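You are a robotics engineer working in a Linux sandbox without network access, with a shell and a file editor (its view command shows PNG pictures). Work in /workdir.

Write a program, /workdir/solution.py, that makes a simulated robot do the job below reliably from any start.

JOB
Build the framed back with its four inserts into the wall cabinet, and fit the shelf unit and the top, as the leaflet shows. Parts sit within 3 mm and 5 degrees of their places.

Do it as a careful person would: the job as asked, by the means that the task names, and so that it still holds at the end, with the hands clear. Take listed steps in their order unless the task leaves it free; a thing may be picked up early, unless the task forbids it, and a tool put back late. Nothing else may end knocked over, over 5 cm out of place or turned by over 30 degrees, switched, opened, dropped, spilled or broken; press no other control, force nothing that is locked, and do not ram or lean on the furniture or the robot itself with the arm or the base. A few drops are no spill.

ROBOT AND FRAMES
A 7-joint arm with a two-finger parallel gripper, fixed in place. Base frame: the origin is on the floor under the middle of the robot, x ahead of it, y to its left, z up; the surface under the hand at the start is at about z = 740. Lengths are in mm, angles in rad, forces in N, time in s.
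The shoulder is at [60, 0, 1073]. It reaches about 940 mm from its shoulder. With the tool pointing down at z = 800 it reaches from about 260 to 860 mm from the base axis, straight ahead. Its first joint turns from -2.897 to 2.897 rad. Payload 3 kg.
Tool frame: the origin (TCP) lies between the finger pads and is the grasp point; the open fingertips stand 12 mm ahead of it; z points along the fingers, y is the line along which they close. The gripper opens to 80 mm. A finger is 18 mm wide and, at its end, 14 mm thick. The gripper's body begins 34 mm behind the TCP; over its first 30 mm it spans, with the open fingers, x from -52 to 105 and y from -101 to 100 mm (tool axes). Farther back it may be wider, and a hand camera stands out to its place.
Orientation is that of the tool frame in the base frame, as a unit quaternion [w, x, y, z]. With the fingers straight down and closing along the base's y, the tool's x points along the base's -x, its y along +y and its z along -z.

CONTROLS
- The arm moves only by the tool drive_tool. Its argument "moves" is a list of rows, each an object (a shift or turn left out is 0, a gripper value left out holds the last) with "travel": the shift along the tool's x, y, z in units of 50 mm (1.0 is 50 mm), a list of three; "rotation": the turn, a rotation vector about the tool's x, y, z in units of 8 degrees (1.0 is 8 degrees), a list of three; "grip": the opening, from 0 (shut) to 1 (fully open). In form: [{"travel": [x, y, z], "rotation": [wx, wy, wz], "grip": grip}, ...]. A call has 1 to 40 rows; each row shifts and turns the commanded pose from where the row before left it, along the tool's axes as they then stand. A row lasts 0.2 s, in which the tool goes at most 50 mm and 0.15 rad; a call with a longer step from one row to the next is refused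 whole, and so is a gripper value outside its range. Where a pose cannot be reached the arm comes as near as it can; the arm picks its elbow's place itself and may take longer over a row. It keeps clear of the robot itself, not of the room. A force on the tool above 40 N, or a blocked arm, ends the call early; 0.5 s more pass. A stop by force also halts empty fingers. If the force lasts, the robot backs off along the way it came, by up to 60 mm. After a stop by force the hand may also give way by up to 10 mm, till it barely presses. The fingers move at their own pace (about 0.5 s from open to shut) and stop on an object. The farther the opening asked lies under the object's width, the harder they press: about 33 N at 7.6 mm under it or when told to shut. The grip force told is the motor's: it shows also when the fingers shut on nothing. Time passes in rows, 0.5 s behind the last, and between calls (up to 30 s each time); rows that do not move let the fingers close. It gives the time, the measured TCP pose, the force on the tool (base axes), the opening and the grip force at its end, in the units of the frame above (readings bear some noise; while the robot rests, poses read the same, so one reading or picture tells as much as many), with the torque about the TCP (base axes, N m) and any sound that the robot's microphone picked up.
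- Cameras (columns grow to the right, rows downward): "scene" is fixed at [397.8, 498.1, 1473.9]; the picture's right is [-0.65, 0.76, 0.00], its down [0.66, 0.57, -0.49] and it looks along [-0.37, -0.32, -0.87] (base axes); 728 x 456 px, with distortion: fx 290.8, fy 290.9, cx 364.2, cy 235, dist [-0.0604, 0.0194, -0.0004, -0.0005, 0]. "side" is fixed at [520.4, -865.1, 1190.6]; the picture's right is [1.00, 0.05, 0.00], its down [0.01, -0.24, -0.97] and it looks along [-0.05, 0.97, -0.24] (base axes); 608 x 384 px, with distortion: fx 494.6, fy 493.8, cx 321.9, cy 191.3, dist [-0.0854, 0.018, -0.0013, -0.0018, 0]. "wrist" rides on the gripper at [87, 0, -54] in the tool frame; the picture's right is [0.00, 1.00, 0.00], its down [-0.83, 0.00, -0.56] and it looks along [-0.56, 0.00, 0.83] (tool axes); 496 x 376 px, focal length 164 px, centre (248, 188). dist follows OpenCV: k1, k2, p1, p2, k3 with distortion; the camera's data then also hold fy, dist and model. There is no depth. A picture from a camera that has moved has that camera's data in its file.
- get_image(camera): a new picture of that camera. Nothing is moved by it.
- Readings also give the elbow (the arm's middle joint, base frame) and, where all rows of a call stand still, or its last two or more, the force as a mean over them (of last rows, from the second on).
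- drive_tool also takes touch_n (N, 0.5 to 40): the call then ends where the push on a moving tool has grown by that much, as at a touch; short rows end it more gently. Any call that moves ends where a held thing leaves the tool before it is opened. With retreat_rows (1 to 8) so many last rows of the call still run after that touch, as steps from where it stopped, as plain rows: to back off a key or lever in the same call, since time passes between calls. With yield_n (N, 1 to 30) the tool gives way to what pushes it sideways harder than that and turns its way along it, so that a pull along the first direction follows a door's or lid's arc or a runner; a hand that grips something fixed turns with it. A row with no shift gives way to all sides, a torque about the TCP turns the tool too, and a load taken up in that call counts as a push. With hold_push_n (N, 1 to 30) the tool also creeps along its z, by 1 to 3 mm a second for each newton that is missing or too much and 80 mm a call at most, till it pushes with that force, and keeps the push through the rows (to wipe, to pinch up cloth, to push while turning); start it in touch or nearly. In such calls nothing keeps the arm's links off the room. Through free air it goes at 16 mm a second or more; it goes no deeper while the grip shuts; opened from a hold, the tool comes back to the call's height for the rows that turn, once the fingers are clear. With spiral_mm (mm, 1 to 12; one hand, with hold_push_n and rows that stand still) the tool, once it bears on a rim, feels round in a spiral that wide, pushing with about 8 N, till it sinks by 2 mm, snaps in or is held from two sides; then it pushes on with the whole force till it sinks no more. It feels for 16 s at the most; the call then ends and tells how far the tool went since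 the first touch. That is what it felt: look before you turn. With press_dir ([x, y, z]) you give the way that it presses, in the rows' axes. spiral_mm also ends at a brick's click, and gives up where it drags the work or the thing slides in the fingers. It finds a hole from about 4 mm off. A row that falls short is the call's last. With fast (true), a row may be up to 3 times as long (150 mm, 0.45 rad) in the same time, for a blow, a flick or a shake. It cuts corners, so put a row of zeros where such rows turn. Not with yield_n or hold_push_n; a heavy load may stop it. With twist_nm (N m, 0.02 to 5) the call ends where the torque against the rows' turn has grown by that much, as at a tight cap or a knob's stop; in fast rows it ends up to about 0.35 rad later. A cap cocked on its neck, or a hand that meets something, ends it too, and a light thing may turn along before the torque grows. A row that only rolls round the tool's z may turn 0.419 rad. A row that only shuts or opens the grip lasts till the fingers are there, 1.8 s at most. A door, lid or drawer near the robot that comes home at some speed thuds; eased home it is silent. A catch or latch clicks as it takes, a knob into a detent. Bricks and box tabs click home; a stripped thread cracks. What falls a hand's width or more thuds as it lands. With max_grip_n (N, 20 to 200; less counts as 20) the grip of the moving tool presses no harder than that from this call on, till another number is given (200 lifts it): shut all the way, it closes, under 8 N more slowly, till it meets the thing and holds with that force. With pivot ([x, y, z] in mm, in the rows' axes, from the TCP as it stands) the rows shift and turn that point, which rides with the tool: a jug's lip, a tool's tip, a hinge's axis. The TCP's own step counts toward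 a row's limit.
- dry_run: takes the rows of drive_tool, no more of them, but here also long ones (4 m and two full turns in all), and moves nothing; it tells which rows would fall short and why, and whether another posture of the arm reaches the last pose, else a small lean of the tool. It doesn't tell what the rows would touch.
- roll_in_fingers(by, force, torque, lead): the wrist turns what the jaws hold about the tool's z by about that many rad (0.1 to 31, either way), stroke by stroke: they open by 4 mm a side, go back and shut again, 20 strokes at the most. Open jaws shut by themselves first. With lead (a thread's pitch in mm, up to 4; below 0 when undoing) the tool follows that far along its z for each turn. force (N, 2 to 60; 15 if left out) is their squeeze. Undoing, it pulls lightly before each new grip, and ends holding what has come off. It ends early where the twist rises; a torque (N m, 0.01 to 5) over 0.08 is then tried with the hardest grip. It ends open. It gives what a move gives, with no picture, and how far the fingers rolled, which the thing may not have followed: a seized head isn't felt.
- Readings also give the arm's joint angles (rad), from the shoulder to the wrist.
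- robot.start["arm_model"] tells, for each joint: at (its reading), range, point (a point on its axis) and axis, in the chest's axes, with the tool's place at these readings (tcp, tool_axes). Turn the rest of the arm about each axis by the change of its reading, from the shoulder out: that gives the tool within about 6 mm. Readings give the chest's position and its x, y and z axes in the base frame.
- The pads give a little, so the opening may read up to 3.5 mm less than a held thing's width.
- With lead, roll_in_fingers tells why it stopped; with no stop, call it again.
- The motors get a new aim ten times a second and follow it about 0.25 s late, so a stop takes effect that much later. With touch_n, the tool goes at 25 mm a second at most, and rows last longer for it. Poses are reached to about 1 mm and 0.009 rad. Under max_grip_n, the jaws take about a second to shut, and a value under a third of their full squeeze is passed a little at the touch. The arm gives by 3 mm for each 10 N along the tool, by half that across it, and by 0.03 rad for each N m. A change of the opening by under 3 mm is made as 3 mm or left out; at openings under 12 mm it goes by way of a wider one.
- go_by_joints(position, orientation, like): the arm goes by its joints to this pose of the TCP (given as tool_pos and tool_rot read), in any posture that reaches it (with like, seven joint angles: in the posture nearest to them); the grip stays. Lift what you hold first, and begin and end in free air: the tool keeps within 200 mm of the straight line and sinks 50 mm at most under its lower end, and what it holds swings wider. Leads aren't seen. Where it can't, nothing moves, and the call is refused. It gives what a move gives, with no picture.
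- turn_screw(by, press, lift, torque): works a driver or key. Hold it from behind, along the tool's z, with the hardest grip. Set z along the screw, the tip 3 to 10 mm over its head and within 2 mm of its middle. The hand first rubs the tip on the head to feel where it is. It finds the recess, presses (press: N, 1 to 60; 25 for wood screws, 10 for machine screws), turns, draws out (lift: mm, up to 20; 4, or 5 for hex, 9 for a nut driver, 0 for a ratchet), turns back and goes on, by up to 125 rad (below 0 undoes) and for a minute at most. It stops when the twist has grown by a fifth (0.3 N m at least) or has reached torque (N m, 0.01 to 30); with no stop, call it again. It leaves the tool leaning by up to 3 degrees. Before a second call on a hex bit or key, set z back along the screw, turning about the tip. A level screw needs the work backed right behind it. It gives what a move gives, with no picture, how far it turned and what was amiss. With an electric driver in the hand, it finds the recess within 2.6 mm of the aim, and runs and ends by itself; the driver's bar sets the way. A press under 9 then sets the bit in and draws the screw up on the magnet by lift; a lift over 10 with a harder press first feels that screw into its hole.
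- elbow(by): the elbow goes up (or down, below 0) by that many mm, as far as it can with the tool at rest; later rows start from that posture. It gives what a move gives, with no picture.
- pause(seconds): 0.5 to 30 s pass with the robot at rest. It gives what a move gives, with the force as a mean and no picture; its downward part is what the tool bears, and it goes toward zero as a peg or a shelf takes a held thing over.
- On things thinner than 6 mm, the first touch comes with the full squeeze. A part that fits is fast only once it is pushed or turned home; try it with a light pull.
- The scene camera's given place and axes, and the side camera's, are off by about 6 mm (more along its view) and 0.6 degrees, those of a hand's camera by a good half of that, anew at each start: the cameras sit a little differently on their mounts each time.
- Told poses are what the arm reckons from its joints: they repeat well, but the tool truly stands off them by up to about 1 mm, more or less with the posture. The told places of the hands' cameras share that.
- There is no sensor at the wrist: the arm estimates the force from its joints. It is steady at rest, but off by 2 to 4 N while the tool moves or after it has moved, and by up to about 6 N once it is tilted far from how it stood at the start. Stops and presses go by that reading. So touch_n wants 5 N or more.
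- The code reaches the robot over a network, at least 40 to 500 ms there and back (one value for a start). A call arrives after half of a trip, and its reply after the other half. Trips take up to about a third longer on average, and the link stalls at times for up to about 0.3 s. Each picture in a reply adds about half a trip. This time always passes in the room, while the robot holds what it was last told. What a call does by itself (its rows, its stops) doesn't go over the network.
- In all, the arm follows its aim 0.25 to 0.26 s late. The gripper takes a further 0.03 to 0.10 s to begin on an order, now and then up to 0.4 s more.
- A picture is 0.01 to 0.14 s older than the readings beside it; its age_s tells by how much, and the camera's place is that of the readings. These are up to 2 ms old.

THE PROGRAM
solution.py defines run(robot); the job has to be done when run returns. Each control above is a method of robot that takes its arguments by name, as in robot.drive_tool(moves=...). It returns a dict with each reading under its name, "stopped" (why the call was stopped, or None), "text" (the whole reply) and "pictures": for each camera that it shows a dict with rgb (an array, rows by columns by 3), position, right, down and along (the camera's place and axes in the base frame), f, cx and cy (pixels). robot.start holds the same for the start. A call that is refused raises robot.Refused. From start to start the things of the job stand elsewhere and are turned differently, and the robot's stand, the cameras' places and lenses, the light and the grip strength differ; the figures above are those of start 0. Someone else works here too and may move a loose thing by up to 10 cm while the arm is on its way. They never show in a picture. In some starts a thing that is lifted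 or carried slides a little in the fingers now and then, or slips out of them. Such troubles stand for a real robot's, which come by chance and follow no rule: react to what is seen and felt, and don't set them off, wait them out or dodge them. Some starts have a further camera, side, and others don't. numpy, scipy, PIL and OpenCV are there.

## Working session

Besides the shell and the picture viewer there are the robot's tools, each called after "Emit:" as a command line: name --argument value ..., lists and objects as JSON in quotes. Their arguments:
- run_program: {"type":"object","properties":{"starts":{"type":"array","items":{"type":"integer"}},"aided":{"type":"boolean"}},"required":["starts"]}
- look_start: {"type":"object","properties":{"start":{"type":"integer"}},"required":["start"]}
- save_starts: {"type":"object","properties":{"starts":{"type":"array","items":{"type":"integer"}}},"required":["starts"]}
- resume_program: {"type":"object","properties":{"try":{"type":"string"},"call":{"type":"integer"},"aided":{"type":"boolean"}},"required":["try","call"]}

Start 0 reads:
clock: 0.0
tool_pos: [346.1, 340.2, 1077.2]
tool_rot: [0.0, 0.0, 1.0, 0.0]
wrist_force: [0.0, 0.0, 0.0]
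torque: [0.0, 0.0, 0.0]
gripper_width: 80.1
grip_force: 0.0
joint angles: [0.869, -0.314, 0.002, 2.393, 0.0, 1.063, 0.871]
elbow: [48.0, -14.9, 1399.0]
chest position: [0.0, -0.1, 1072.9]
chest axes: [[1.0, 0.0, 0.0], [0.0, 1.0, 0.0], [0.0, 0.0, 1.0]]
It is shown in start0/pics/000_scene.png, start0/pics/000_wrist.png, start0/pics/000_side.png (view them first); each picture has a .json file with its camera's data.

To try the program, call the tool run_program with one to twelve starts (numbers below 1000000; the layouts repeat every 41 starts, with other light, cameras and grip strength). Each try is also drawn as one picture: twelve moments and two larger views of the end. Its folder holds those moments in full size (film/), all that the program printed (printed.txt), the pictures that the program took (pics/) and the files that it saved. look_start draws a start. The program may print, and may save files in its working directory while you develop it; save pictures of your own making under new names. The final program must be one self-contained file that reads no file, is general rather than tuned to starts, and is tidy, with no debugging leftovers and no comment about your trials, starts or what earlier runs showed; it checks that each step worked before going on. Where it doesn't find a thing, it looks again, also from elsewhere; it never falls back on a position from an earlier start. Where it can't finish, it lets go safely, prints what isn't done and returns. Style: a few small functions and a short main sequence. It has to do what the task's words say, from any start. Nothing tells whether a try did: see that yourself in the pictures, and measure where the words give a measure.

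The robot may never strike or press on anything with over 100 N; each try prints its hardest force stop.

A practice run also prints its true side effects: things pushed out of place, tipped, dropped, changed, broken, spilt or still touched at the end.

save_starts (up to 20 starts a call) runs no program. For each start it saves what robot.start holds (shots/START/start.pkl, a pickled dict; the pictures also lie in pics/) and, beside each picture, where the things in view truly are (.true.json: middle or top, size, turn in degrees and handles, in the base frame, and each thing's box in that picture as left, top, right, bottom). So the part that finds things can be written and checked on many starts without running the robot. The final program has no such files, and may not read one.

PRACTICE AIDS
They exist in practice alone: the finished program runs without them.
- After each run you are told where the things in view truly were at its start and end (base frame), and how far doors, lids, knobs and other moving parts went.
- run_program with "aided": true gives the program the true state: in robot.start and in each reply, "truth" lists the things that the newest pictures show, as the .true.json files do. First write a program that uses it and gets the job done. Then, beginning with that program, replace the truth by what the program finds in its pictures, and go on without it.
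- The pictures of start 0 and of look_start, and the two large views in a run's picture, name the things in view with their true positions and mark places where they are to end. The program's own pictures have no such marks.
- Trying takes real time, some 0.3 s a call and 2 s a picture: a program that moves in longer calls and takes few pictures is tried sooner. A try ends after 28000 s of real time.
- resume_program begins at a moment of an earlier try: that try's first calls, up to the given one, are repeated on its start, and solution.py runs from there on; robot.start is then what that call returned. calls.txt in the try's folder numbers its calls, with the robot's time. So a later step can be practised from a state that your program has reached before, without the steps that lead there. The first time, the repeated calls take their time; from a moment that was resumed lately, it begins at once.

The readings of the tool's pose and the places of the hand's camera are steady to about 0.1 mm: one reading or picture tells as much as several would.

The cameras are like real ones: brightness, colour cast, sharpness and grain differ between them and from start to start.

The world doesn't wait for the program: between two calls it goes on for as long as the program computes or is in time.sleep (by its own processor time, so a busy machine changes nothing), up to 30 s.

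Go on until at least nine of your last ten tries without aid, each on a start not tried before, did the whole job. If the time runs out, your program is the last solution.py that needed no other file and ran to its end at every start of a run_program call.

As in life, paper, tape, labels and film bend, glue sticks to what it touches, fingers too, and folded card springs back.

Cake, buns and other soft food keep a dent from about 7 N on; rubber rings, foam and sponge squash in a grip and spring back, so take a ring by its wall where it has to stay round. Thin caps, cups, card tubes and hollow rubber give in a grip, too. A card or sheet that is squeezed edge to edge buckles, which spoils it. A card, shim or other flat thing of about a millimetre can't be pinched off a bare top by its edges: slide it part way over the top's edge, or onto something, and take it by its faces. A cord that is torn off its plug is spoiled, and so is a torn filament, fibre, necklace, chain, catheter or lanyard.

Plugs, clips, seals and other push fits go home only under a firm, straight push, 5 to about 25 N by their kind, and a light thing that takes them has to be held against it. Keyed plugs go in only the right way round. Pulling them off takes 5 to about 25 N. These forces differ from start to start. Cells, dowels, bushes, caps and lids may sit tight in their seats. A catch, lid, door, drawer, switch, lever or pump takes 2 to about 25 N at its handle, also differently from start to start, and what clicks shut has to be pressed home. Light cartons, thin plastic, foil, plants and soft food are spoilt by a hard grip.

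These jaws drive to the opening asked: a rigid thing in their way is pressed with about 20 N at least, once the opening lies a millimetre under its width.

```bash
cd /workdir; ls -laR . | head -50; cat start0/pics/*.json; nproc; free -g; python3 -c "import numpy, scipy, cv2, PIL; print(numpy.__version__, scipy.__version__, cv2.__version__, PIL.__version__)"; python3 --version
```

```text
.:
total 16
drwxr-xr-x  4 agent agent 4096 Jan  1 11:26 .
drwxr-xr-x 22 root  root  4096 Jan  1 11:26 ..
drwxr-xr-x  2 agent agent 4096 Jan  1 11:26 pics
drwxr-xr-x  3 agent agent 4096 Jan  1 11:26 start0

./pics:
total 8
drwxr-xr-x 2 agent agent 4096 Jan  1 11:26 .
drwxr-xr-x 4 agent agent 4096 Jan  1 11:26 ..

./start0:
total 12
drwxr-xr-x 3 agent agent 4096 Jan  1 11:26 .
drwxr-xr-x 4 agent agent 4096 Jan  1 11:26 ..
drwxr-xr-x 2 agent agent 4096 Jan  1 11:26 pics

./start0/pics:
total 980
drwxr-xr-x 2 agent agent   4096 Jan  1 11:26 .
drwxr-xr-x 3 agent agent   4096 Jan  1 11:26 ..
-rw-r--r-- 1 agent agent    274 Jan  1  1970 000_scene.json
-rw-r--r-- 1 agent agent 405613 Jan  1  1970 000_scene.png
-rw-r--r-- 1 agent agent    274 Jan  1  1970 000_side.json
-rw-r--r-- 1 agent agent 273791 Jan  1  1970 000_side.png
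-rw-r--r-- 1 agent agent    194 Jan  1  1970 000_wrist.json
-rw-r--r-- 1 agent agent 297701 Jan  1  1970 000_wrist.png
{"position": [397.8, 498.1, 1473.9], "right": [-0.6542, 0.7563, 0.0], "down": [0.6573, 0.5686, -0.4945], "along": [-0.374, -0.3235, -0.8692], "f": 290.8, "cx": 364.2, "cy": 235.0, "fy": 290.9, "dist": [-0.0604, 0.0194, -0.0004, -0.0005, 0], "model": "radial", "age_s": 0.09}{"position": [520.4, -865.1, 1190.6], "right": [0.9986, 0.052, 0.0], "down": [0.0125, -0.2393, -0.9709], "along": [-0.0504, 0.9695, -0.2397], "f": 494.6, "cx": 321.9, "cy": 191.3, "fy": 493.8, "dist": [-0.0854, 0.018, -0.0013, -0.0018, 0], "model": "radial", "age_s": 0.067}{"position": [260.2, 341.5, 1129.9], "right": [-0.001, 1.0, -0.0019], "down": [0.8262, 0.0018, 0.5633], "along": [0.5633, -0.0011, -0.8262], "f": 164.0, "cx": 248.0, "cy": 188.0, "age_s": 0.045}2
               total        used        free      shared  buff/cache   available
Mem:               3           0           3           0           0           3
Swap:              0           0           0
2.3.5 1.16.1 4.12.0 12.3.0
Python 3.13.15
```

View /workdir/start0/pics/000_scene.png

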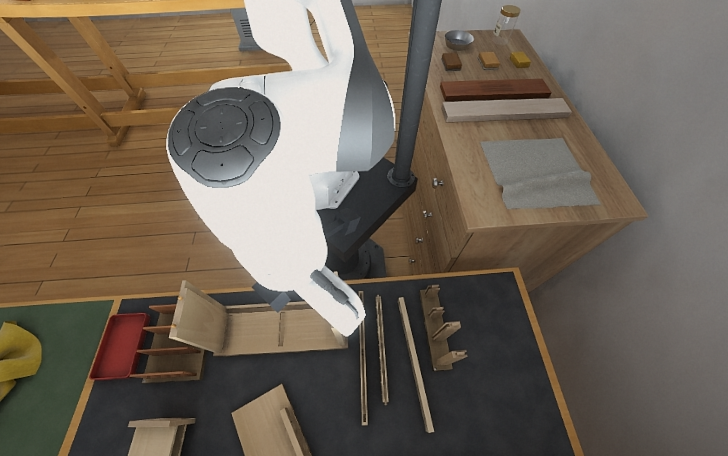

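View /workdir/start0/pics/000_wrist.png

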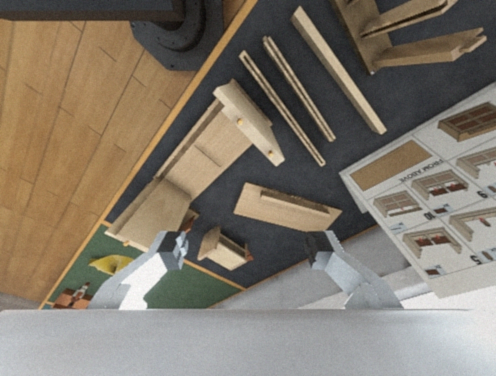

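View /workdir/start0/pics/000_side.png

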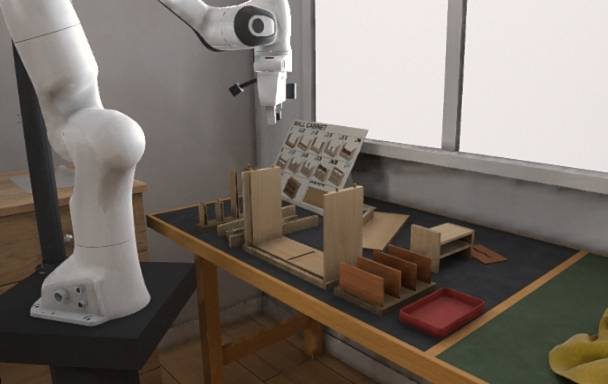

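Emit:
look_start --start 0

```text
clock: 0.0
tool_pos: [346.1, 340.2, 1077.2]
tool_rot: [0.0, 0.0, 1.0, 0.0]
wrist_force: [0.0, 0.0, 0.0]
torque: [0.0, 0.0, 0.0]
gripper_width: 80.1
grip_force: 0.0
joint angles: [0.869, -0.314, 0.002, 2.393, 0.0, 1.063, 0.871]
elbow: [48.0, -14.9, 1399.0]
chest position: [0.0, -0.1, 1072.9]
chest axes: [[1.0, 0.0, 0.0], [0.0, 1.0, 0.0], [0.0, 0.0, 1.0]]
pictures: runs/001_start0/pics/000_scene.png, runs/001_start0/pics/000_wrist.png, runs/001_start0/pics/000_side.png
```

Emit:
save_starts --starts '[0,1,2,3,4,5,6,7,8,9,10,11,12,13,14,15,16,17,18,19]'

```text
shots/0: start.pkl, 
shots/1: start.pkl, pics/000_scene.true.json, pics/000_wrist.true.json, pics/000_side.true.json
shots/2: start.pkl, 
shots/3: start.pkl, 
shots/4: start.pkl, 
shots/5: start.pkl, 
shots/6: start.pkl, 
shots/7: start.pkl, 
shots/8: start.pkl, 
shots/9: start.pkl, 
shots/10: start.pkl, pics/000_scene.true.json, pics/000_wrist.true.json, pics/000_side.true.json
shots/11: start.pkl, pics/000_scene.true.json, pics/000_wrist.true.json, pics/000_side.true.json
shots/12: start.pkl, 
shots/13: start.pkl, 
shots/14: start.pkl, pics/000_scene.true.json, pics/000_wrist.true.json, pics/000_side.true.json
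shots/15: start.pkl, 
shots/16: start.pkl, 
shots/17: start.pkl, 
shots/18: start.pkl, 
shots/19: start.pkl, pics/000_scene.true.json, pics/000_wrist.true.json, pics/000_side.true.json
```

```bash
cd /workdir; find . -type f | head -150; echo; cat shots/1/pics/000_scene.true.json; echo; cat shots/1/pics/000_wrist.true.json; echo;  cat shots/1/pics/000_side.true.json
```

```text
./shots/3/start.pkl
./shots/3/pics/000_scene.png
./shots/3/pics/000_wrist.json
./shots/3/pics/000_scene.json
./shots/3/pics/000_wrist.png
./shots/3/pics/000_side.json
./shots/3/pics/000_side.png
./shots/8/start.pkl
./shots/8/pics/000_scene.png
./shots/8/pics/000_wrist.json
./shots/8/pics/000_scene.json
./shots/8/pics/000_wrist.png
./shots/8/pics/000_side.json
./shots/8/pics/000_side.png
./shots/5/start.pkl
./shots/5/pics/000_scene.png
./shots/5/pics/000_wrist.json
./shots/5/pics/000_scene.json
./shots/5/pics/000_wrist.png
./shots/5/pics/000_side.json
./shots/5/pics/000_side.png
./shots/17/start.pkl
./shots/17/pics/000_scene.png
./shots/17/pics/000_wrist.json
./shots/17/pics/000_scene.json
./shots/17/pics/000_wrist.png
./shots/17/pics/000_side.json
./shots/17/pics/000_side.png
./shots/9/start.pkl
./shots/9/pics/000_scene.png
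./shots/9/pics/000_wrist.json
./shots/9/pics/000_scene.json
./shots/9/pics/000_wrist.png
./shots/9/pics/000_side.json
./shots/9/pics/000_side.png
./shots/2/start.pkl
./shots/2/pics/000_scene.png
./shots/2/pics/000_wrist.json
./shots/2/pics/000_scene.json
./shots/2/pics/000_wrist.png
./shots/2/pics/000_side.json
./shots/2/pics/000_side.png
./shots/11/start.pkl
./shots/11/pics/000_wrist.true.json
./shots/11/pics/000_scene.png
./shots/11/pics/000_side.true.json
./shots/11/pics/000_wrist.json
./shots/11/pics/000_scene.json
./shots/11/pics/000_scene.true.json
./shots/11/pics/000_wrist.png
./shots/11/pics/000_side.json
./shots/11/pics/000_side.png
./shots/13/start.pkl
./shots/13/pics/000_scene.png
./shots/13/pics/000_wrist.json
./shots/13/pics/000_scene.json
./shots/13/pics/000_wrist.png
./shots/13/pics/000_side.json
./shots/13/pics/000_side.png
./shots/6/start.pkl
./shots/6/pics/000_scene.png
./shots/6/pics/000_wrist.json
./shots/6/pics/000_scene.json
./shots/6/pics/000_wrist.png
./shots/6/pics/000_side.json
./shots/6/pics/000_side.png
./shots/14/start.pkl
./shots/14/pics/000_wrist.true.json
./shots/14/pics/000_scene.png
./shots/14/pics/000_side.true.json
./shots/14/pics/000_wrist.json
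./shots/14/pics/000_scene.json
./shots/14/pics/000_scene.true.json
./shots/14/pics/000_wrist.png
./shots/14/pics/000_side.json
./shots/14/pics/000_side.png
./shots/19/start.pkl
./shots/19/pics/000_wrist.true.json
./shots/19/pics/000_scene.png
./shots/19/pics/000_side.true.json
./shots/19/pics/000_wrist.json
./shots/19/pics/000_scene.json
./shots/19/pics/000_scene.true.json
./shots/19/pics/000_wrist.png
./shots/19/pics/000_side.json
./shots/19/pics/000_side.png
./shots/7/start.pkl
./shots/7/pics/000_scene.png
./shots/7/pics/000_wrist.json
./shots/7/pics/000_scene.json
./shots/7/pics/000_wrist.png
./shots/7/pics/000_side.json
./shots/7/pics/000_side.png
./shots/0/start.pkl
./shots/0/pics/000_scene.png
./shots/0/pics/000_wrist.json
./shots/0/pics/000_scene.json
./shots/0/pics/000_wrist.png
./shots/0/pics/000_side.json
./shots/0/pics/000_side.png
./shots/10/start.pkl
./shots/10/pics/000_wrist.true.json
./shots/10/pics/000_scene.png
./shots/10/pics/000_side.true.json
./shots/10/pics/000_wrist.json
./shots/10/pics/000_scene.json
./shots/10/pics/000_scene.true.json
./shots/10/pics/000_wrist.png
./shots/10/pics/000_side.json
./shots/10/pics/000_side.png
./shots/18/start.pkl
./shots/18/pics/000_scene.png
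./shots/18/pics/000_wrist.json
./shots/18/pics/000_scene.json
./shots/18/pics/000_wrist.png
./shots/18/pics/000_side.json
./shots/18/pics/000_side.png
./shots/15/start.pkl
./shots/15/pics/000_scene.png
./shots/15/pics/000_wrist.json
./shots/15/pics/000_scene.json
./shots/15/pics/000_wrist.png
./shots/15/pics/000_side.json
./shots/15/pics/000_side.png
./shots/12/start.pkl
./shots/12/pics/000_scene.png
./shots/12/pics/000_wrist.json
./shots/12/pics/000_scene.json
./shots/12/pics/000_wrist.png
./shots/12/pics/000_side.json
./shots/12/pics/000_side.png
./shots/16/start.pkl
./shots/16/pics/000_scene.png
./shots/16/pics/000_wrist.json
./shots/16/pics/000_scene.json
./shots/16/pics/000_wrist.png
./shots/16/pics/000_side.json
./shots/16/pics/000_side.png
./shots/4/start.pkl
./shots/4/pics/000_scene.png
./shots/4/pics/000_wrist.json
./shots/4/pics/000_scene.json
./shots/4/pics/000_wrist.png
./shots/4/pics/000_side.json
./shots/4/pics/000_side.png
./shots/1/start.pkl
./shots/1/pics/000_wrist.true.json
./shots/1/pics/000_scene.png
./shots/1/pics/000_side.true.json
./shots/1/pics/000_wrist.json

{"time_s": 0.0, "things": [{"name": "wall cabinet carcass", "centre": [329.0, 315.0, 847.0], "size": [320.0, 120.0, 213.0], "yaw": -38.0, "tilt": 0, "foot_top_z": [740.0, 953.0], "box": [167, 215, 350, 331]}, {"name": "long rail", "centre": [286.0, 548.0, 755.0], "size": [292.0, 12.0, 30.0], "yaw": 48.0, "tilt": 0, "foot_top_z": [740.0, 770.0], "box": [355, 279, 378, 419]}, {"name": "long rail", "centre": [172.0, 603.0, 755.0], "size": [292.0, 12.0, 30.0], "yaw": 48.0, "tilt": 180, "foot_top_z": [740.0, 770.0], "box": [402, 259, 436, 392]}, {"name": "tenoned rail", "centre": [219.0, 574.0, 754.0], "size": [247.0, 12.0, 28.0], "yaw": 45.0, "tilt": 0, "foot_top_z": [740.0, 768.0], "box": [386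, 275, 404, 389]}, {"name": "long stile", "centre": [119.0, 617.0, 828.0], "size": [28.0, 12.0, 166.0], "yaw": 135.0, "tilt": 0, "foot_top_z": [745.0, 911.0], "box": [429, 278, 458, 310]}, {"name": "short muntin", "centre": [42.0, 540.0, 785.0], "size": [26.0, 12.0, 80.0], "yaw": -45.0, "tilt": 0, "foot_top_z": [745.0, 825.0], "box": [423, 250, 438, 266]}, {"name": "long stile", "centre": [157.0, 655.0, 828.0], "size": [28.0, 12.0, 166.0], "yaw": -45.0, "tilt": 0, "foot_top_z": [745.0, 911.0], "box": [434, 306, 465, 334]}, {"name": "short muntin", "centre": [81.0, 578.0, 785.0], "size": [26.0, 12.0, 80.0], "yaw": -45.0, "tilt": 0, "foot_top_z": [745.0, 825.0], "box": [426, 272, 443, 287]}, {"name": "cherry insert", "centre": [588.0, 204.0, 777.0], "size": [115.0, 4.0, 69.0], "yaw": -45.0, "tilt": 0, "foot_top_z": [743.0, 812.0], "box": [116, 332, 185, 345]}, {"name": "cherry insert", "centre": [553.0, 168.0, 777.0], "size": [115.0, 4.0, 69.0], "yaw": -45.0, "tilt": 0, "foot_top_z": [743.0, 812.0], "box": [123, 309, 188, 322]}, {"name": "cherry insert", "centre": [518.0, 133.0, 777.0], "size": [115.0, 4.0, 69.0], "yaw": -45.0, "tilt": 0, "foot_top_z": [743.0, 812.0], "box": [130, 288, 174, 302]}, {"name": "cherry insert", "centre": [482.0, 98.0, 777.0], "size": [115.0, 4.0, 69.0], "yaw": -45.0, "tilt": 0, "foot_top_z": [743.0, 812.0], "box": [136, 267, 171, 281]}, {"name": "shelf unit", "centre": [733.0, 236.0, 788.0], "size": [144.0, 80.0, 96.0], "yaw": 13.0, "tilt": 0, "foot_top_z": [740.0, 836.0], "box": [35, 356, 150, 459]}, {"name": "cabinet top board", "centre": [554.0, 486.0, 759.0], "size": [320.0, 120.0, 38.0], "yaw": 83.0, "tilt": 0, "foot_top_z": [740.0, 778.0], "box": [185, 343, 327, 476]}]}
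{"time_s": 0.0, "things": [{"name": "wall cabinet carcass", "centre": [329.0, 315.0, 847.0], "size": [320.0, 120.0, 213.0], "yaw": -38.0, "tilt": 0, "foot_top_z": [740.0, 953.0], "box": [262, 0, 496, 200]}, {"name": "long rail", "centre": [286.0, 548.0, 755.0], "size": [292.0, 12.0, 30.0], "yaw": 48.0, "tilt": 0, "foot_top_z": [740.0, 770.0], "box": [426, 40, 474, 122]}, {"name": "long rail", "centre": [172.0, 603.0, 755.0], "size": [292.0, 12.0, 30.0], "yaw": 48.0, "tilt": 180, "foot_top_z": [740.0, 770.0]}, {"name": "tenoned rail", "centre": [219.0, 574.0, 754.0], "size": [247.0, 12.0, 28.0], "yaw": 45.0, "tilt": 0, "foot_top_z": [740.0, 768.0], "box": [473, 31, 496, 82]}, {"name": "long stile", "centre": [119.0, 617.0, 828.0], "size": [28.0, 12.0, 166.0], "yaw": 135.0, "tilt": 0, "foot_top_z": [745.0, 911.0]}, {"name": "short muntin", "centre": [42.0, 540.0, 785.0], "size": [26.0, 12.0, 80.0], "yaw": -45.0, "tilt": 0, "foot_top_z": [745.0, 825.0]}, {"name": "long stile", "centre": [157.0, 655.0, 828.0], "size": [28.0, 12.0, 166.0], "yaw": -45.0, "tilt": 0, "foot_top_z": [745.0, 911.0]}, {"name": "short muntin", "centre": [81.0, 578.0, 785.0], "size": [26.0, 12.0, 80.0], "yaw": -45.0, "tilt": 0, "foot_top_z": [745.0, 825.0]}, {"name": "cherry insert", "centre": [588.0, 204.0, 777.0], "size": [115.0, 4.0, 69.0], "yaw": -45.0, "tilt": 0, "foot_top_z": [743.0, 812.0], "box": [257, 177, 290, 211]}, {"name": "cherry insert", "centre": [553.0, 168.0, 777.0], "size": [115.0, 4.0, 69.0], "yaw": -45.0, "tilt": 0, "foot_top_z": [743.0, 812.0], "box": [246, 166, 278, 202]}, {"name": "cherry insert", "centre": [518.0, 133.0, 777.0], "size": [115.0, 4.0, 69.0], "yaw": -45.0, "tilt": 0, "foot_top_z": [743.0, 812.0], "box": [233, 154, 265, 192]}, {"name": "cherry insert", "centre": [482.0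, 98.0, 777.0], "size": [115.0, 4.0, 69.0], "yaw": -45.0, "tilt": 0, "foot_top_z": [743.0, 812.0], "box": [219, 142, 251, 181]}, {"name": "shelf unit", "centre": [733.0, 236.0, 788.0], "size": [144.0, 80.0, 96.0], "yaw": 13.0, "tilt": 0, "foot_top_z": [740.0, 836.0], "box": [262, 202, 293, 249]}, {"name": "cabinet top board", "centre": [554.0, 486.0, 759.0], "size": [320.0, 120.0, 38.0], "yaw": 83.0, "tilt": 0, "foot_top_z": [740.0, 778.0], "box": [312, 153, 427, 201]}]}
{"time_s": 0.0, "things": [{"name": "wall cabinet carcass", "centre": [329.0, 315.0, 847.0], "size": [320.0, 120.0, 213.0], "yaw": -38.0, "tilt": 0, "foot_top_z": [740.0, 953.0], "box": [183, 128, 344, 301]}, {"name": "long rail", "centre": [286.0, 548.0, 755.0], "size": [292.0, 12.0, 30.0], "yaw": 48.0, "tilt": 0, "foot_top_z": [740.0, 770.0], "box": [238, 166, 310, 206]}, {"name": "long rail", "centre": [172.0, 603.0, 755.0], "size": [292.0, 12.0, 30.0], "yaw": 48.0, "tilt": 180, "foot_top_z": [740.0, 770.0], "box": [169, 155, 271, 203]}, {"name": "tenoned rail", "centre": [219.0, 574.0, 754.0], "size": [247.0, 12.0, 28.0], "yaw": 45.0, "tilt": 0, "foot_top_z": [740.0, 768.0], "box": [236, 165, 280, 190]}, {"name": "long stile", "centre": [119.0, 617.0, 828.0], "size": [28.0, 12.0, 166.0], "yaw": 135.0, "tilt": 0, "foot_top_z": [745.0, 911.0], "box": [193, 116, 205, 139]}, {"name": "short muntin", "centre": [42.0, 540.0, 785.0], "size": [26.0, 12.0, 80.0], "yaw": -45.0, "tilt": 0, "foot_top_z": [745.0, 825.0], "box": [157, 160, 170, 189]}, {"name": "long stile", "centre": [157.0, 655.0, 828.0], "size": [28.0, 12.0, 166.0], "yaw": -45.0, "tilt": 0, "foot_top_z": [745.0, 911.0], "box": [213, 111, 224, 133]}, {"name": "short muntin", "centre": [81.0, 578.0, 785.0], "size": [26.0, 12.0, 80.0], "yaw": -45.0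, "tilt": 0, "foot_top_z": [745.0, 825.0], "box": [178, 154, 188, 182]}, {"name": "cherry insert", "centre": [588.0, 204.0, 777.0], "size": [115.0, 4.0, 69.0], "yaw": -45.0, "tilt": 0, "foot_top_z": [743.0, 812.0], "box": [374, 246, 427, 305]}, {"name": "cherry insert", "centre": [553.0, 168.0, 777.0], "size": [115.0, 4.0, 69.0], "yaw": -45.0, "tilt": 0, "foot_top_z": [743.0, 812.0], "box": [353, 256, 406, 319]}, {"name": "cherry insert", "centre": [518.0, 133.0, 777.0], "size": [115.0, 4.0, 69.0], "yaw": -45.0, "tilt": 0, "foot_top_z": [743.0, 812.0], "box": [331, 268, 384, 332]}, {"name": "cherry insert", "centre": [482.0, 98.0, 777.0], "size": [115.0, 4.0, 69.0], "yaw": -45.0, "tilt": 0, "foot_top_z": [743.0, 812.0], "box": [309, 280, 361, 348]}, {"name": "shelf unit", "centre": [733.0, 236.0, 788.0], "size": [144.0, 80.0, 96.0], "yaw": 13.0, "tilt": 0, "foot_top_z": [740.0, 836.0], "box": [430, 232, 531, 304]}, {"name": "cabinet top board", "centre": [554.0, 486.0, 759.0], "size": [320.0, 120.0, 38.0], "yaw": 83.0, "tilt": 0, "foot_top_z": [740.0, 778.0], "box": [340, 175, 407, 256]}]}
```

```bash
cd /workdir; python3 -c "
import pickle
for s in (0,1):
    d=pickle.load(open(f'shots/{s}/start.pkl','rb'))
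    for k,v in d.items():
        if k=='pictures':
            for c,p in v.items():
                print(c,{a:(b.shape if a=='rgb' else b) for a,b in p.items()})
        else: print(k,v)
"
```

```text
stopped None
text clock: 0.0
tool_pos: [346.1, 340.2, 1077.2]
tool_rot: [0.0, 0.0, 1.0, 0.0]
wrist_force: [0.0, 0.0, 0.0]
torque: [0.0, 0.0, 0.0]
gripper_width: 80.1
grip_force: 0.0
joint angles: [0.869, -0.314, 0.002, 2.393, 0.0, 1.063, 0.871]
elbow: [48.0, -14.9, 1399.0]
chest position: [0.0, -0.1, 1072.9]
chest axes: [[1.0, 0.0, 0.0], [0.0, 1.0, 0.0], [0.0, 0.0, 1.0]]
clock 0.0
tool_pos [346.1, 340.2, 1077.2]
tool_rot [0.0, 0.0, 1.0, 0.0]
wrist_force [0.0, 0.0, 0.0]
torque [0.0, 0.0, 0.0]
gripper_width 80.1
grip_force 0.0
joint angles [0.869, -0.314, 0.002, 2.393, 0.0, 1.063, 0.871]
elbow [48.0, -14.9, 1399.0]
chest position [0.0, -0.1, 1072.9]
chest axes [[1.0, 0.0, 0.0], [0.0, 1.0, 0.0], [0.0, 0.0, 1.0]]
scene {'position': array([ 397.8,  498.1, 1473.9]), 'right': array([-0.6542,  0.7563,  0.    ]), 'down': array([ 0.6573,  0.5686, -0.4945]), 'along': array([-0.374 , -0.3235, -0.8692]), 'f': 290.8, 'cx': 364.2, 'cy': 235.0, 'fy': 290.9, 'dist': array([-0.0604,  0.0194, -0.0004, -0.0005,  0.    ]), 'model': 'radial', 'age_s': 0.09, 'rgb': (456, 728, 3)}
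wrist {'position': array([ 260.2,  341.5, 1129.9]), 'right': array([-0.001 ,  1.    , -0.0019]), 'down': array([0.8262, 0.0018, 0.5633]), 'along': array([ 0.5633, -0.0011, -0.8262]), 'f': 164.0, 'cx': 248.0, 'cy': 188.0, 'age_s': 0.045, 'rgb': (376, 496, 3)}
side {'position': array([ 520.4, -865.1, 1190.6]), 'right': array([0.9986, 0.052 , 0.    ]), 'down': array([ 0.0125, -0.2393, -0.9709]), 'along': array([-0.0504,  0.9695, -0.2397]), 'f': 494.6, 'cx': 321.9, 'cy': 191.3, 'fy': 493.8, 'dist': array([-0.0854,  0.018 , -0.0013, -0.0018,  0.    ]), 'model': 'radial', 'age_s': 0.067, 'rgb': (384, 608, 3)}
arm_model {'at': [0.87005, -0.31416, 0.00157, 2.39354, 0.00035, 1.06221, 0.87092], 'range': [[-2.86234, 2.86234], [-1.72788, 1.72788], [-2.86234, 2.86234], [0.10472, 3.03687], [-2.86234, 2.86234], [-0.57596, 3.12414], [-3.64774, 2.07694]], 'point': [[60.0, 0.0, 0.0], [60.0, 0.0, 0.0], [-3.0, -74.6, 300.5], [47.5, -14.6, 326.0], [289.3, 272.8, 211.1], [289.3, 272.8, 211.1], [346.0, 340.1, 104.1]], 'axis': [[0.0, 0.0, 1.0], [-0.7643, 0.6448, 0.0], [-0.1992, -0.2361, 0.9511], [-0.7653, 0.6437, -0.0005], [0.5624, 0.6682, -0.487], [-0.7652, 0.6439, -0.0001], [0.0, -0.0002, -1.0]], 'slides': [False, False, False, False, False, False, False], 'tcp': [346.0, 340.1, 4.1], 'tool_axes': [[-1.0, -0.0004, 0.0], [-0.0004, 1.0, -0.0002], [0.0, -0.0002, -1.0]]}
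stopped None
text clock: 0.0
tool_pos: [389.2, 129.4, 1124.4]
tool_rot: [0.0, 0.001, 1.0, 0.0]
wrist_force: [0.0, 0.0, 0.0]
torque: [0.0, 0.0, 0.0]
gripper_width: 79.9
grip_force: 0.0
joint angles: [0.335, -0.646, 0.033, 2.539, 0.023, 1.248, 0.356]
elbow: [-59.0, -38.0, 1374.8]
chest position: [-0.0, 0.0, 1072.9]
chest axes: [[1.0, 0.0, 0.0], [0.0, 1.0, 0.0], [0.0, 0.0, 1.0]]
clock 0.0
tool_pos [389.2, 129.4, 1124.4]
tool_rot [0.0, 0.001, 1.0, 0.0]
wrist_force [0.0, 0.0, 0.0]
torque [0.0, 0.0, 0.0]
gripper_width 79.9
grip_force 0.0
joint angles [0.335, -0.646, 0.033, 2.539, 0.023, 1.248, 0.356]
elbow [-59.0, -38.0, 1374.8]
chest position [-0.0, 0.0, 1072.9]
chest axes [[1.0, 0.0, 0.0], [0.0, 1.0, 0.0], [0.0, 0.0, 1.0]]
scene {'position': array([ 397.7,  648.1, 1473.9]), 'right': array([-0.6528,  0.7575,  0.    ]), 'down': array([ 0.6533,  0.563 , -0.5061]), 'along': array([-0.3834, -0.3304, -0.8625]), 'f': 322.8, 'cx': 364.2, 'cy': 235.0, 'fy': 322.9, 'dist': array([-0.0604,  0.0194, -0.0004, -0.0005,  0.    ]), 'model': 'radial', 'age_s': 0.024, 'rgb': (456, 728, 3)}
wrist {'position': array([ 304.2,  129.2, 1176.8]), 'right': array([ 1.5e-03,  1.0e+00, -1.0e-04]), 'down': array([ 0.8275, -0.0012,  0.5615]), 'along': array([ 0.5615, -0.001 , -0.8275]), 'f': 164.0, 'cx': 248.0, 'cy': 188.0, 'age_s': 0.029, 'rgb': (376, 496, 3)}
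side {'position': array([ 518.2, -484.1, 1304.8]), 'right': array([0.9967, 0.0816, 0.    ]), 'down': array([ 0.0384, -0.4687, -0.8825]), 'along': array([-0.072 ,  0.8796, -0.4703]), 'f': 494.6, 'cx': 321.9, 'cy': 191.3, 'fy': 493.8, 'dist': array([-0.0854,  0.018 , -0.0013, -0.0018,  0.    ]), 'model': 'radial', 'age_s': 0.021, 'rgb': (384, 608, 3)}
arm_model {'at': [0.33475, -0.64647, 0.03316, 2.53998, 0.02182, 1.24774, 0.35622], 'range': [[-2.86234, 2.86234], [-1.72788, 1.72788], [-2.86234, 2.86234], [0.10472, 3.03687], [-2.86234, 2.86234], [-0.57596, 3.12414], [-3.64774, 2.07694]], 'point': [[60.0, 0.0, 0.0], [60.0, 0.0, 0.0], [-119.8, -62.5, 252.2], [-58.5, -38.3, 301.9], [306.9, 98.8, 258.3], [306.9, 98.8, 258.3], [389.4, 129.4, 151.3]], 'axis': [[0.0, 0.0, 1.0], [-0.3285, 0.9445, 0.0], [-0.569, -0.1979, 0.7982], [-0.3533, 0.9353, -0.02], [0.8894, 0.3292, -0.3173], [-0.3469, 0.9379, 0.0007], [-0.0001, 0.0007, -1.0]], 'slides': [False, False, False, False, False, False, False], 'tcp': [389.4, 129.5, 51.3], 'tool_axes': [[-1.0, 0.0019, 0.0001], [0.0019, 1.0, 0.0007], [-0.0001, 0.0007, -1.0]]}
```

```bash
cd /workdir; ls runs/001_start0/pics; ls shots/*/pics/ | tr '\n' ' '; mkdir -p tmp; python3 -c "
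from PIL import Image
ims=[]
for s in range(8):
    a=Image.open(f'shots/{s}/pics/000_scene.png'); ims.append(a)
W,H=ims[0].size
o=Image.new('RGB',(W*2,H*4))
for i,a in enumerate(ims): o.paste(a,((i%2)*W,(i//2)*H))
o.save('tmp/scenes.png')
import os
ims=[]
for s in range(20):
    if os.path.exists(f'shots/{s}/pics/000_side.png'):
        a=Image.open(f'shots/{s}/pics/000_side.png'); ims.append(a)
W,H=ims[0].size
o=Image.new('RGB',(W*3,H*3))
for i,a in enumerate(ims[:9]): o.paste(a,((i%3)*W,(i//3)*H))
o.save('tmp/sides.png')
"
```

```text
000_scene.json
000_scene.png
000_side.json
000_side.png
000_wrist.json
000_wrist.png
shots/0/pics/: 000_scene.json 000_scene.png 000_side.json 000_side.png 000_wrist.json 000_wrist.png  shots/1/pics/: 000_scene.json 000_scene.png 000_scene.true.json 000_side.json 000_side.png 000_side.true.json 000_wrist.json 000_wrist.png 000_wrist.true.json  shots/10/pics/: 000_scene.json 000_scene.png 000_scene.true.json 000_side.json 000_side.png 000_side.true.json 000_wrist.json 000_wrist.png 000_wrist.true.json  shots/11/pics/: 000_scene.json 000_scene.png 000_scene.true.json 000_side.json 000_side.png 000_side.true.json 000_wrist.json 000_wrist.png 000_wrist.true.json  shots/12/pics/: 000_scene.json 000_scene.png 000_side.json 000_side.png 000_wrist.json 000_wrist.png  shots/13/pics/: 000_scene.json 000_scene.png 000_side.json 000_side.png 000_wrist.json 000_wrist.png  shots/14/pics/: 000_scene.json 000_scene.png 000_scene.true.json 000_side.json 000_side.png 000_side.true.json 000_wrist.json 000_wrist.png 000_wrist.true.json  shots/15/pics/: 000_scene.json 000_scene.png 000_side.json 000_side.png 000_wrist.json 000_wrist.png  shots/16/pics/: 000_scene.json 000_scene.png 000_side.json 000_side.png 000_wrist.json 000_wrist.png  shots/17/pics/: 000_scene.json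 000_scene.png 000_side.json 000_side.png 000_wrist.json 000_wrist.png  shots/18/pics/: 000_scene.json 000_scene.png 000_side.json 000_side.png 000_wrist.json 000_wrist.png  shots/19/pics/: 000_scene.json 000_scene.png 000_scene.true.json 000_side.json 000_side.png 000_side.true.json 000_wrist.json 000_wrist.png 000_wrist.true.json  shots/2/pics/: 000_scene.json 000_scene.png 000_side.json 000_side.png 000_wrist.json 000_wrist.png  shots/3/pics/: 000_scene.json 000_scene.png 000_side.json 000_side.png 000_wrist.json 000_wrist.png  shots/4/pics/: 000_scene.json 000_scene.png 000_side.json 000_side.png 000_wrist.json 000_wrist.png  shots/5/pics/: 000_scene.json 000_scene.png 000_side.json 000_side.png 000_wrist.json 000_wrist.png  shots/6/pics/: 000_scene.json 000_scene.png 000_side.json 000_side.png 000_wrist.json 000_wrist.png  shots/7/pics/: 000_scene.json 000_scene.png 000_side.json 000_side.png 000_wrist.json 000_wrist.png  shots/8/pics/: 000_scene.json 000_scene.png 000_side.json 000_side.png 000_wrist.json 000_wrist.png  shots/9/pics/: 000_scene.json 000_scene.png 000_side.json 000_side.png 000_wrist.json 000_wrist.png 
```

View /workdir/tmp/scenes.png

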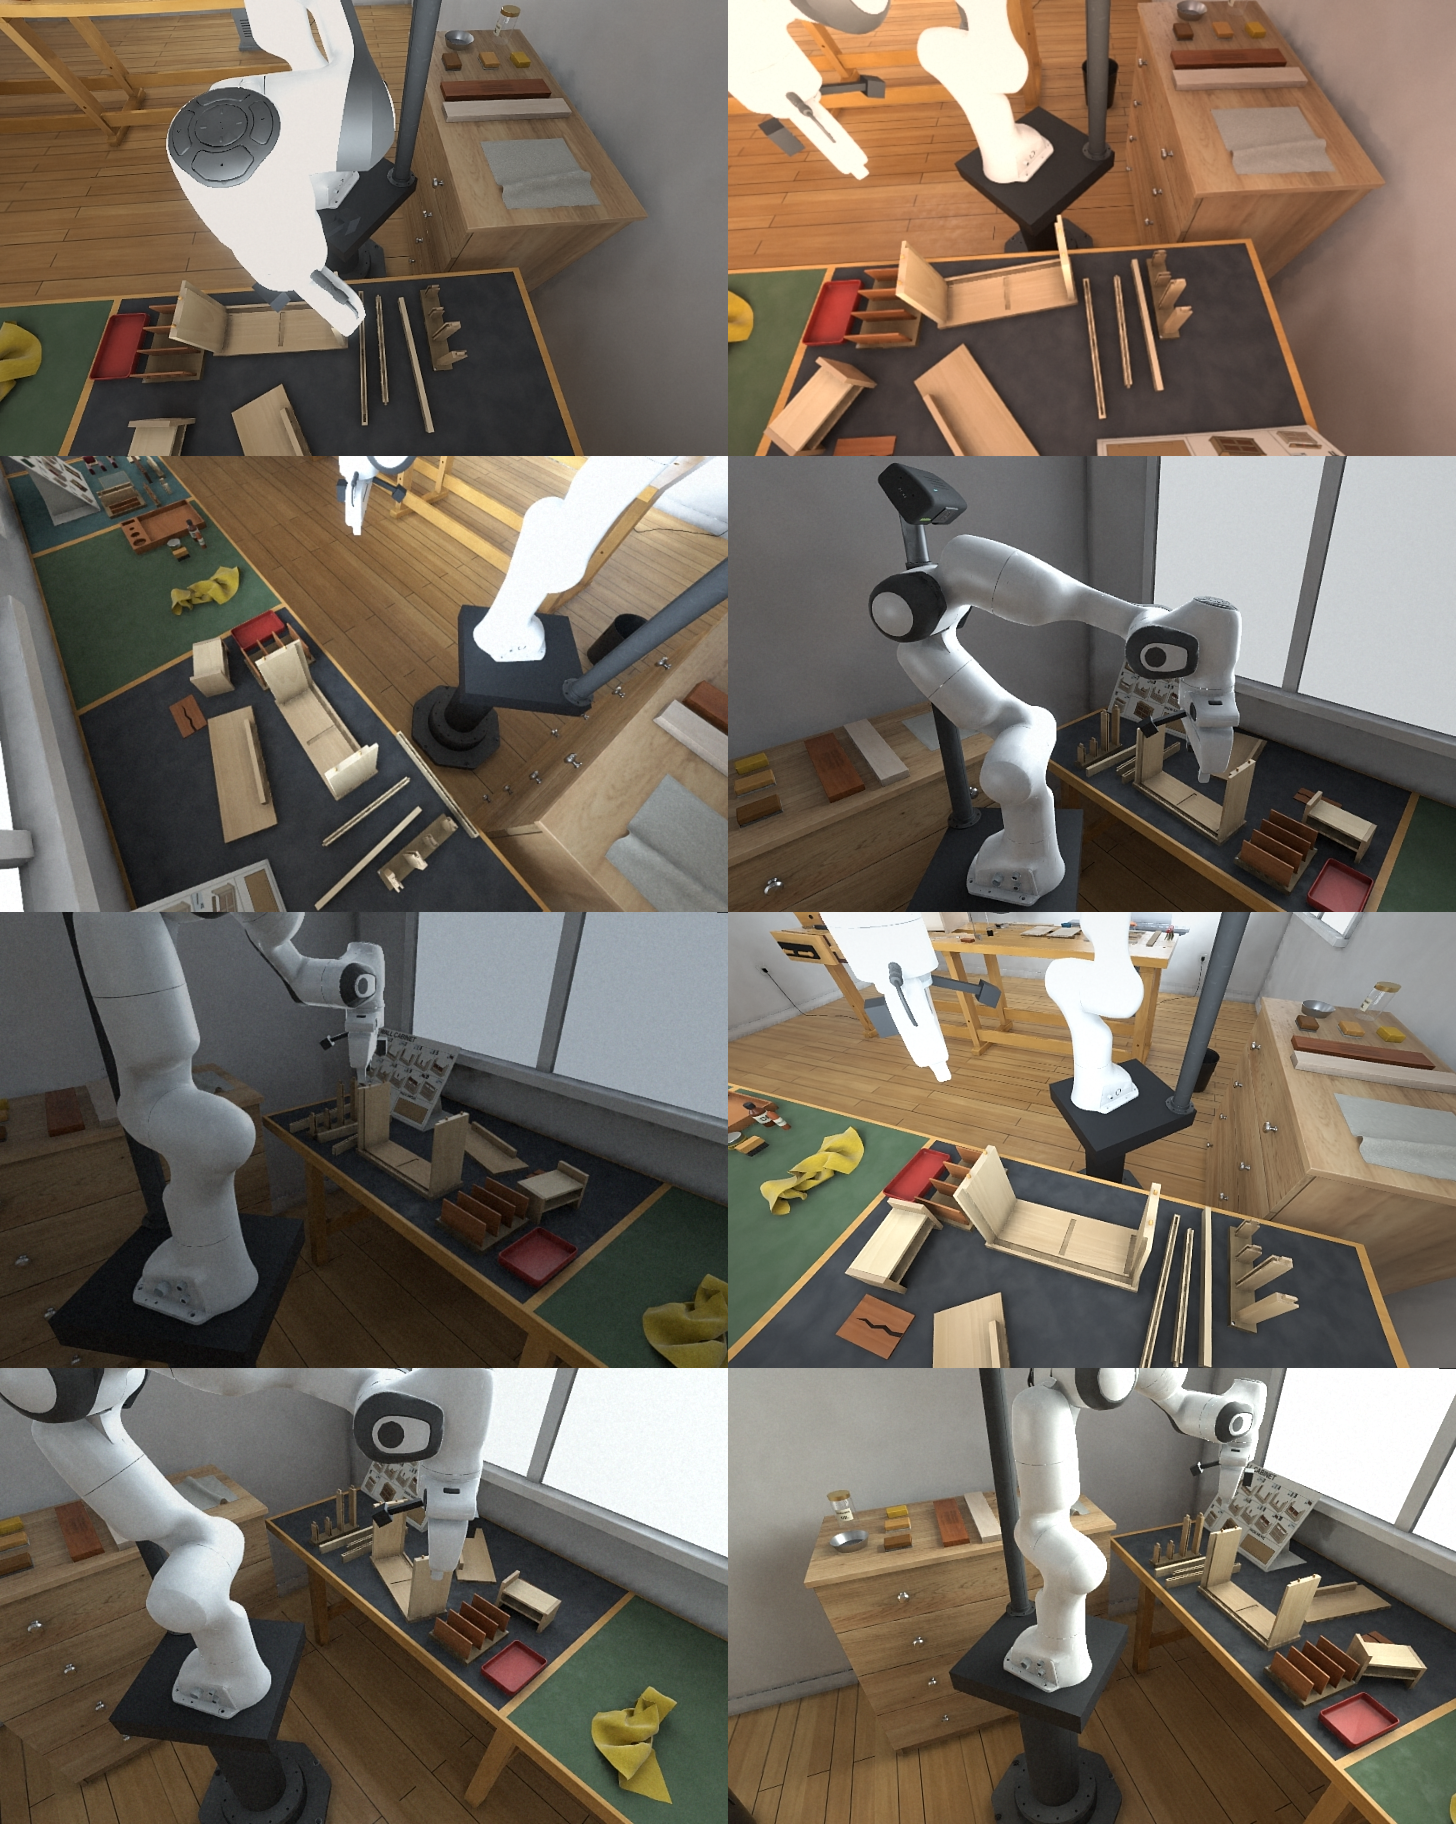

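View /workdir/tmp/sides.png

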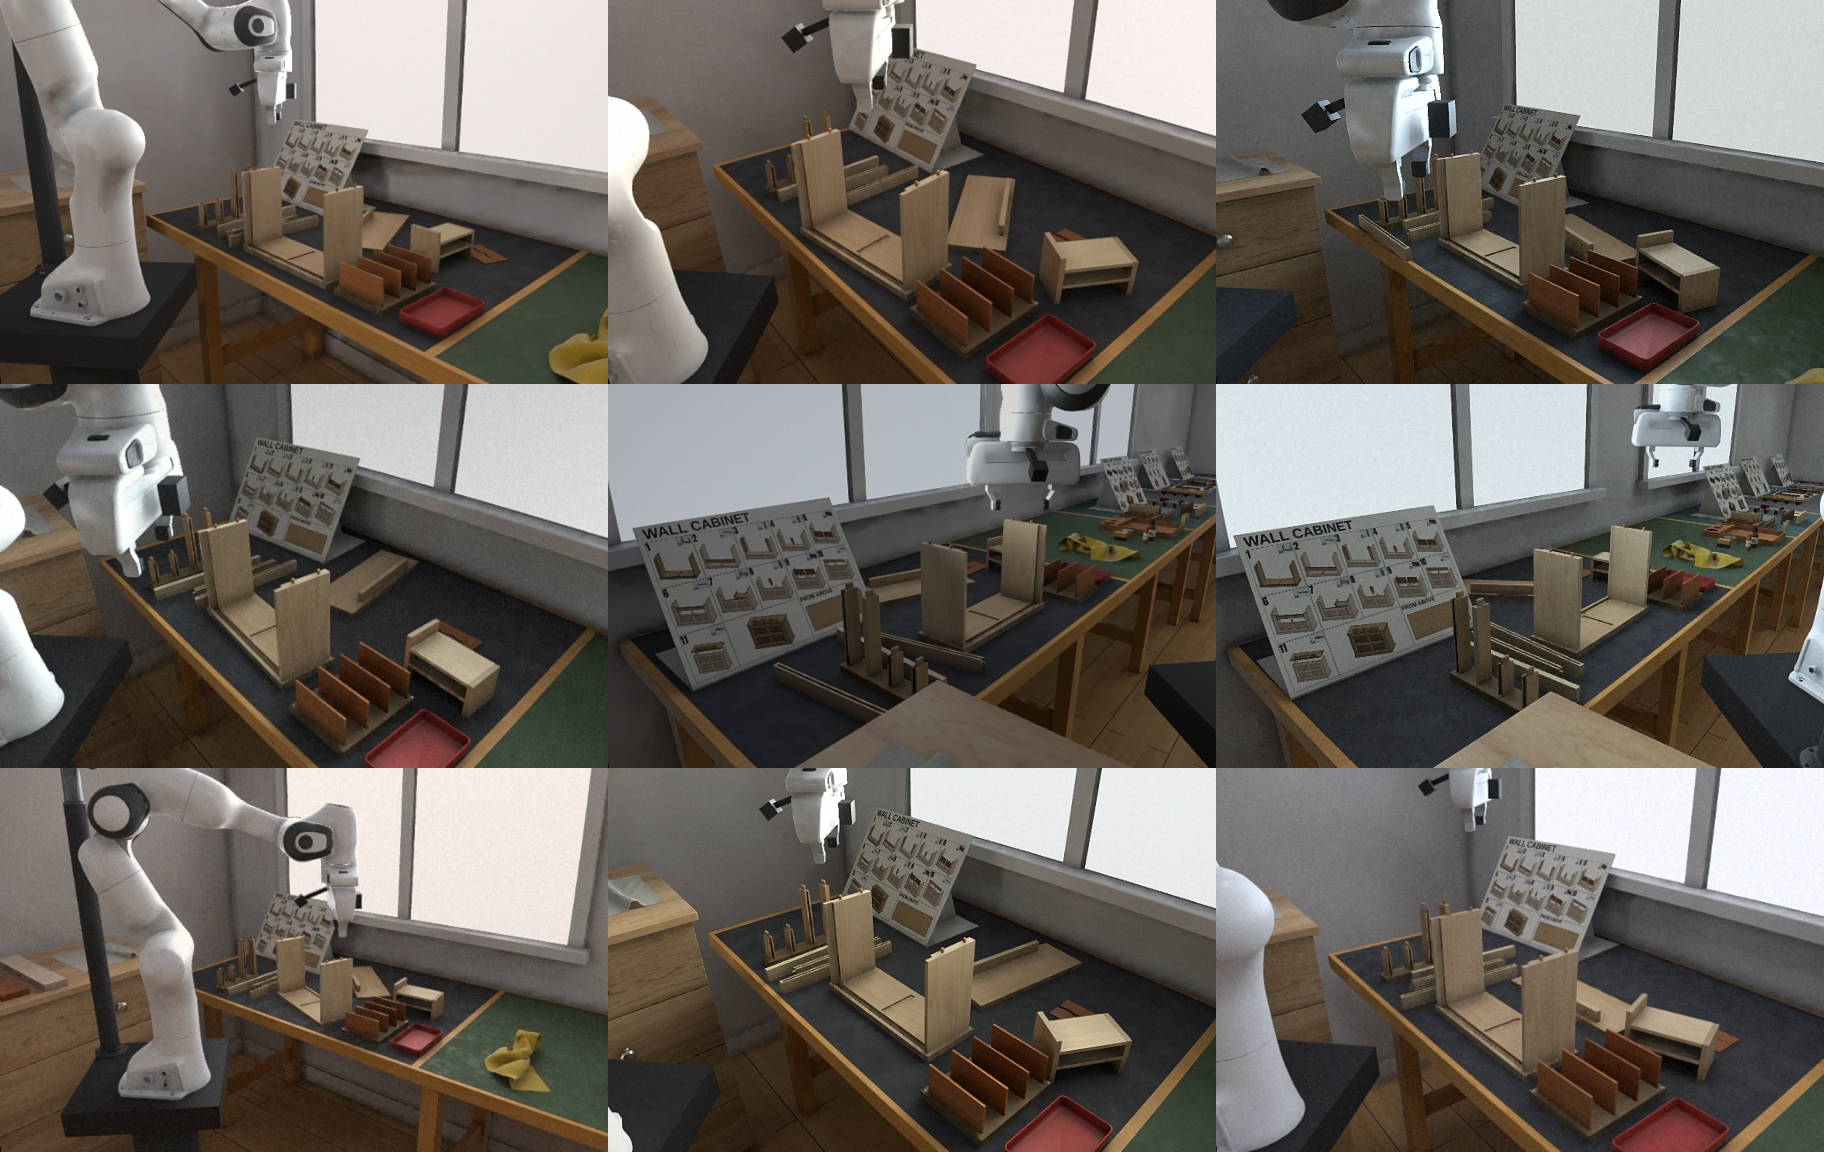

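View /workdir/runs/001_start0/pics/000_scene.png

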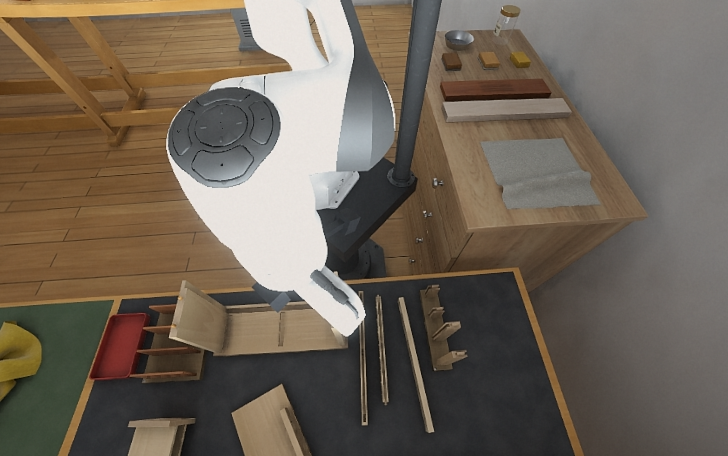

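Emit:
look_start --start 1

```text
clock: 0.0
tool_pos: [389.2, 129.4, 1124.4]
tool_rot: [0.0, 0.001, 1.0, 0.0]
wrist_force: [0.0, 0.0, 0.0]
torque: [0.0, 0.0, 0.0]
gripper_width: 79.9
grip_force: 0.0
joint angles: [0.335, -0.646, 0.033, 2.539, 0.023, 1.248, 0.356]
elbow: [-59.0, -38.0, 1374.8]
chest position: [-0.0, 0.0, 1072.9]
chest axes: [[1.0, 0.0, 0.0], [0.0, 1.0, 0.0], [0.0, 0.0, 1.0]]
pictures: runs/003_start1/pics/000_scene.png, runs/003_start1/pics/000_wrist.png, runs/003_start1/pics/000_side.png
```

Emit:
save_starts --starts '[20,21,22,23,24,25,26,27,28,29,30,31,32,33,34,35,36,37,38,39]'

```text
shots/20: start.pkl, 
shots/21: start.pkl, 
shots/22: start.pkl, 
shots/23: start.pkl, 
shots/24: start.pkl, 
shots/25: start.pkl, pics/000_scene.true.json, pics/000_wrist.true.json, pics/000_side.true.json
shots/26: start.pkl, 
shots/27: start.pkl, 
shots/28: start.pkl, pics/000_scene.true.json, pics/000_wrist.true.json, pics/000_side.true.json
shots/29: start.pkl, 
shots/30: start.pkl, pics/000_scene.true.json, pics/000_wrist.true.json, pics/000_side.true.json
shots/31: start.pkl, pics/000_scene.true.json, pics/000_wrist.true.json, pics/000_side.true.json
shots/32: start.pkl, pics/000_scene.true.json, pics/000_wrist.true.json, pics/000_side.true.json
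shots/33: start.pkl, 
shots/34: start.pkl, 
shots/35: start.pkl, pics/000_scene.true.json, pics/000_wrist.true.json, pics/000_side.true.json
shots/36: start.pkl, 
shots/37: start.pkl, pics/000_scene.true.json, pics/000_wrist.true.json, pics/000_side.true.json
shots/38: start.pkl, 
shots/39: start.pkl, pics/000_scene.true.json, pics/000_wrist.true.json, pics/000_side.true.json
```

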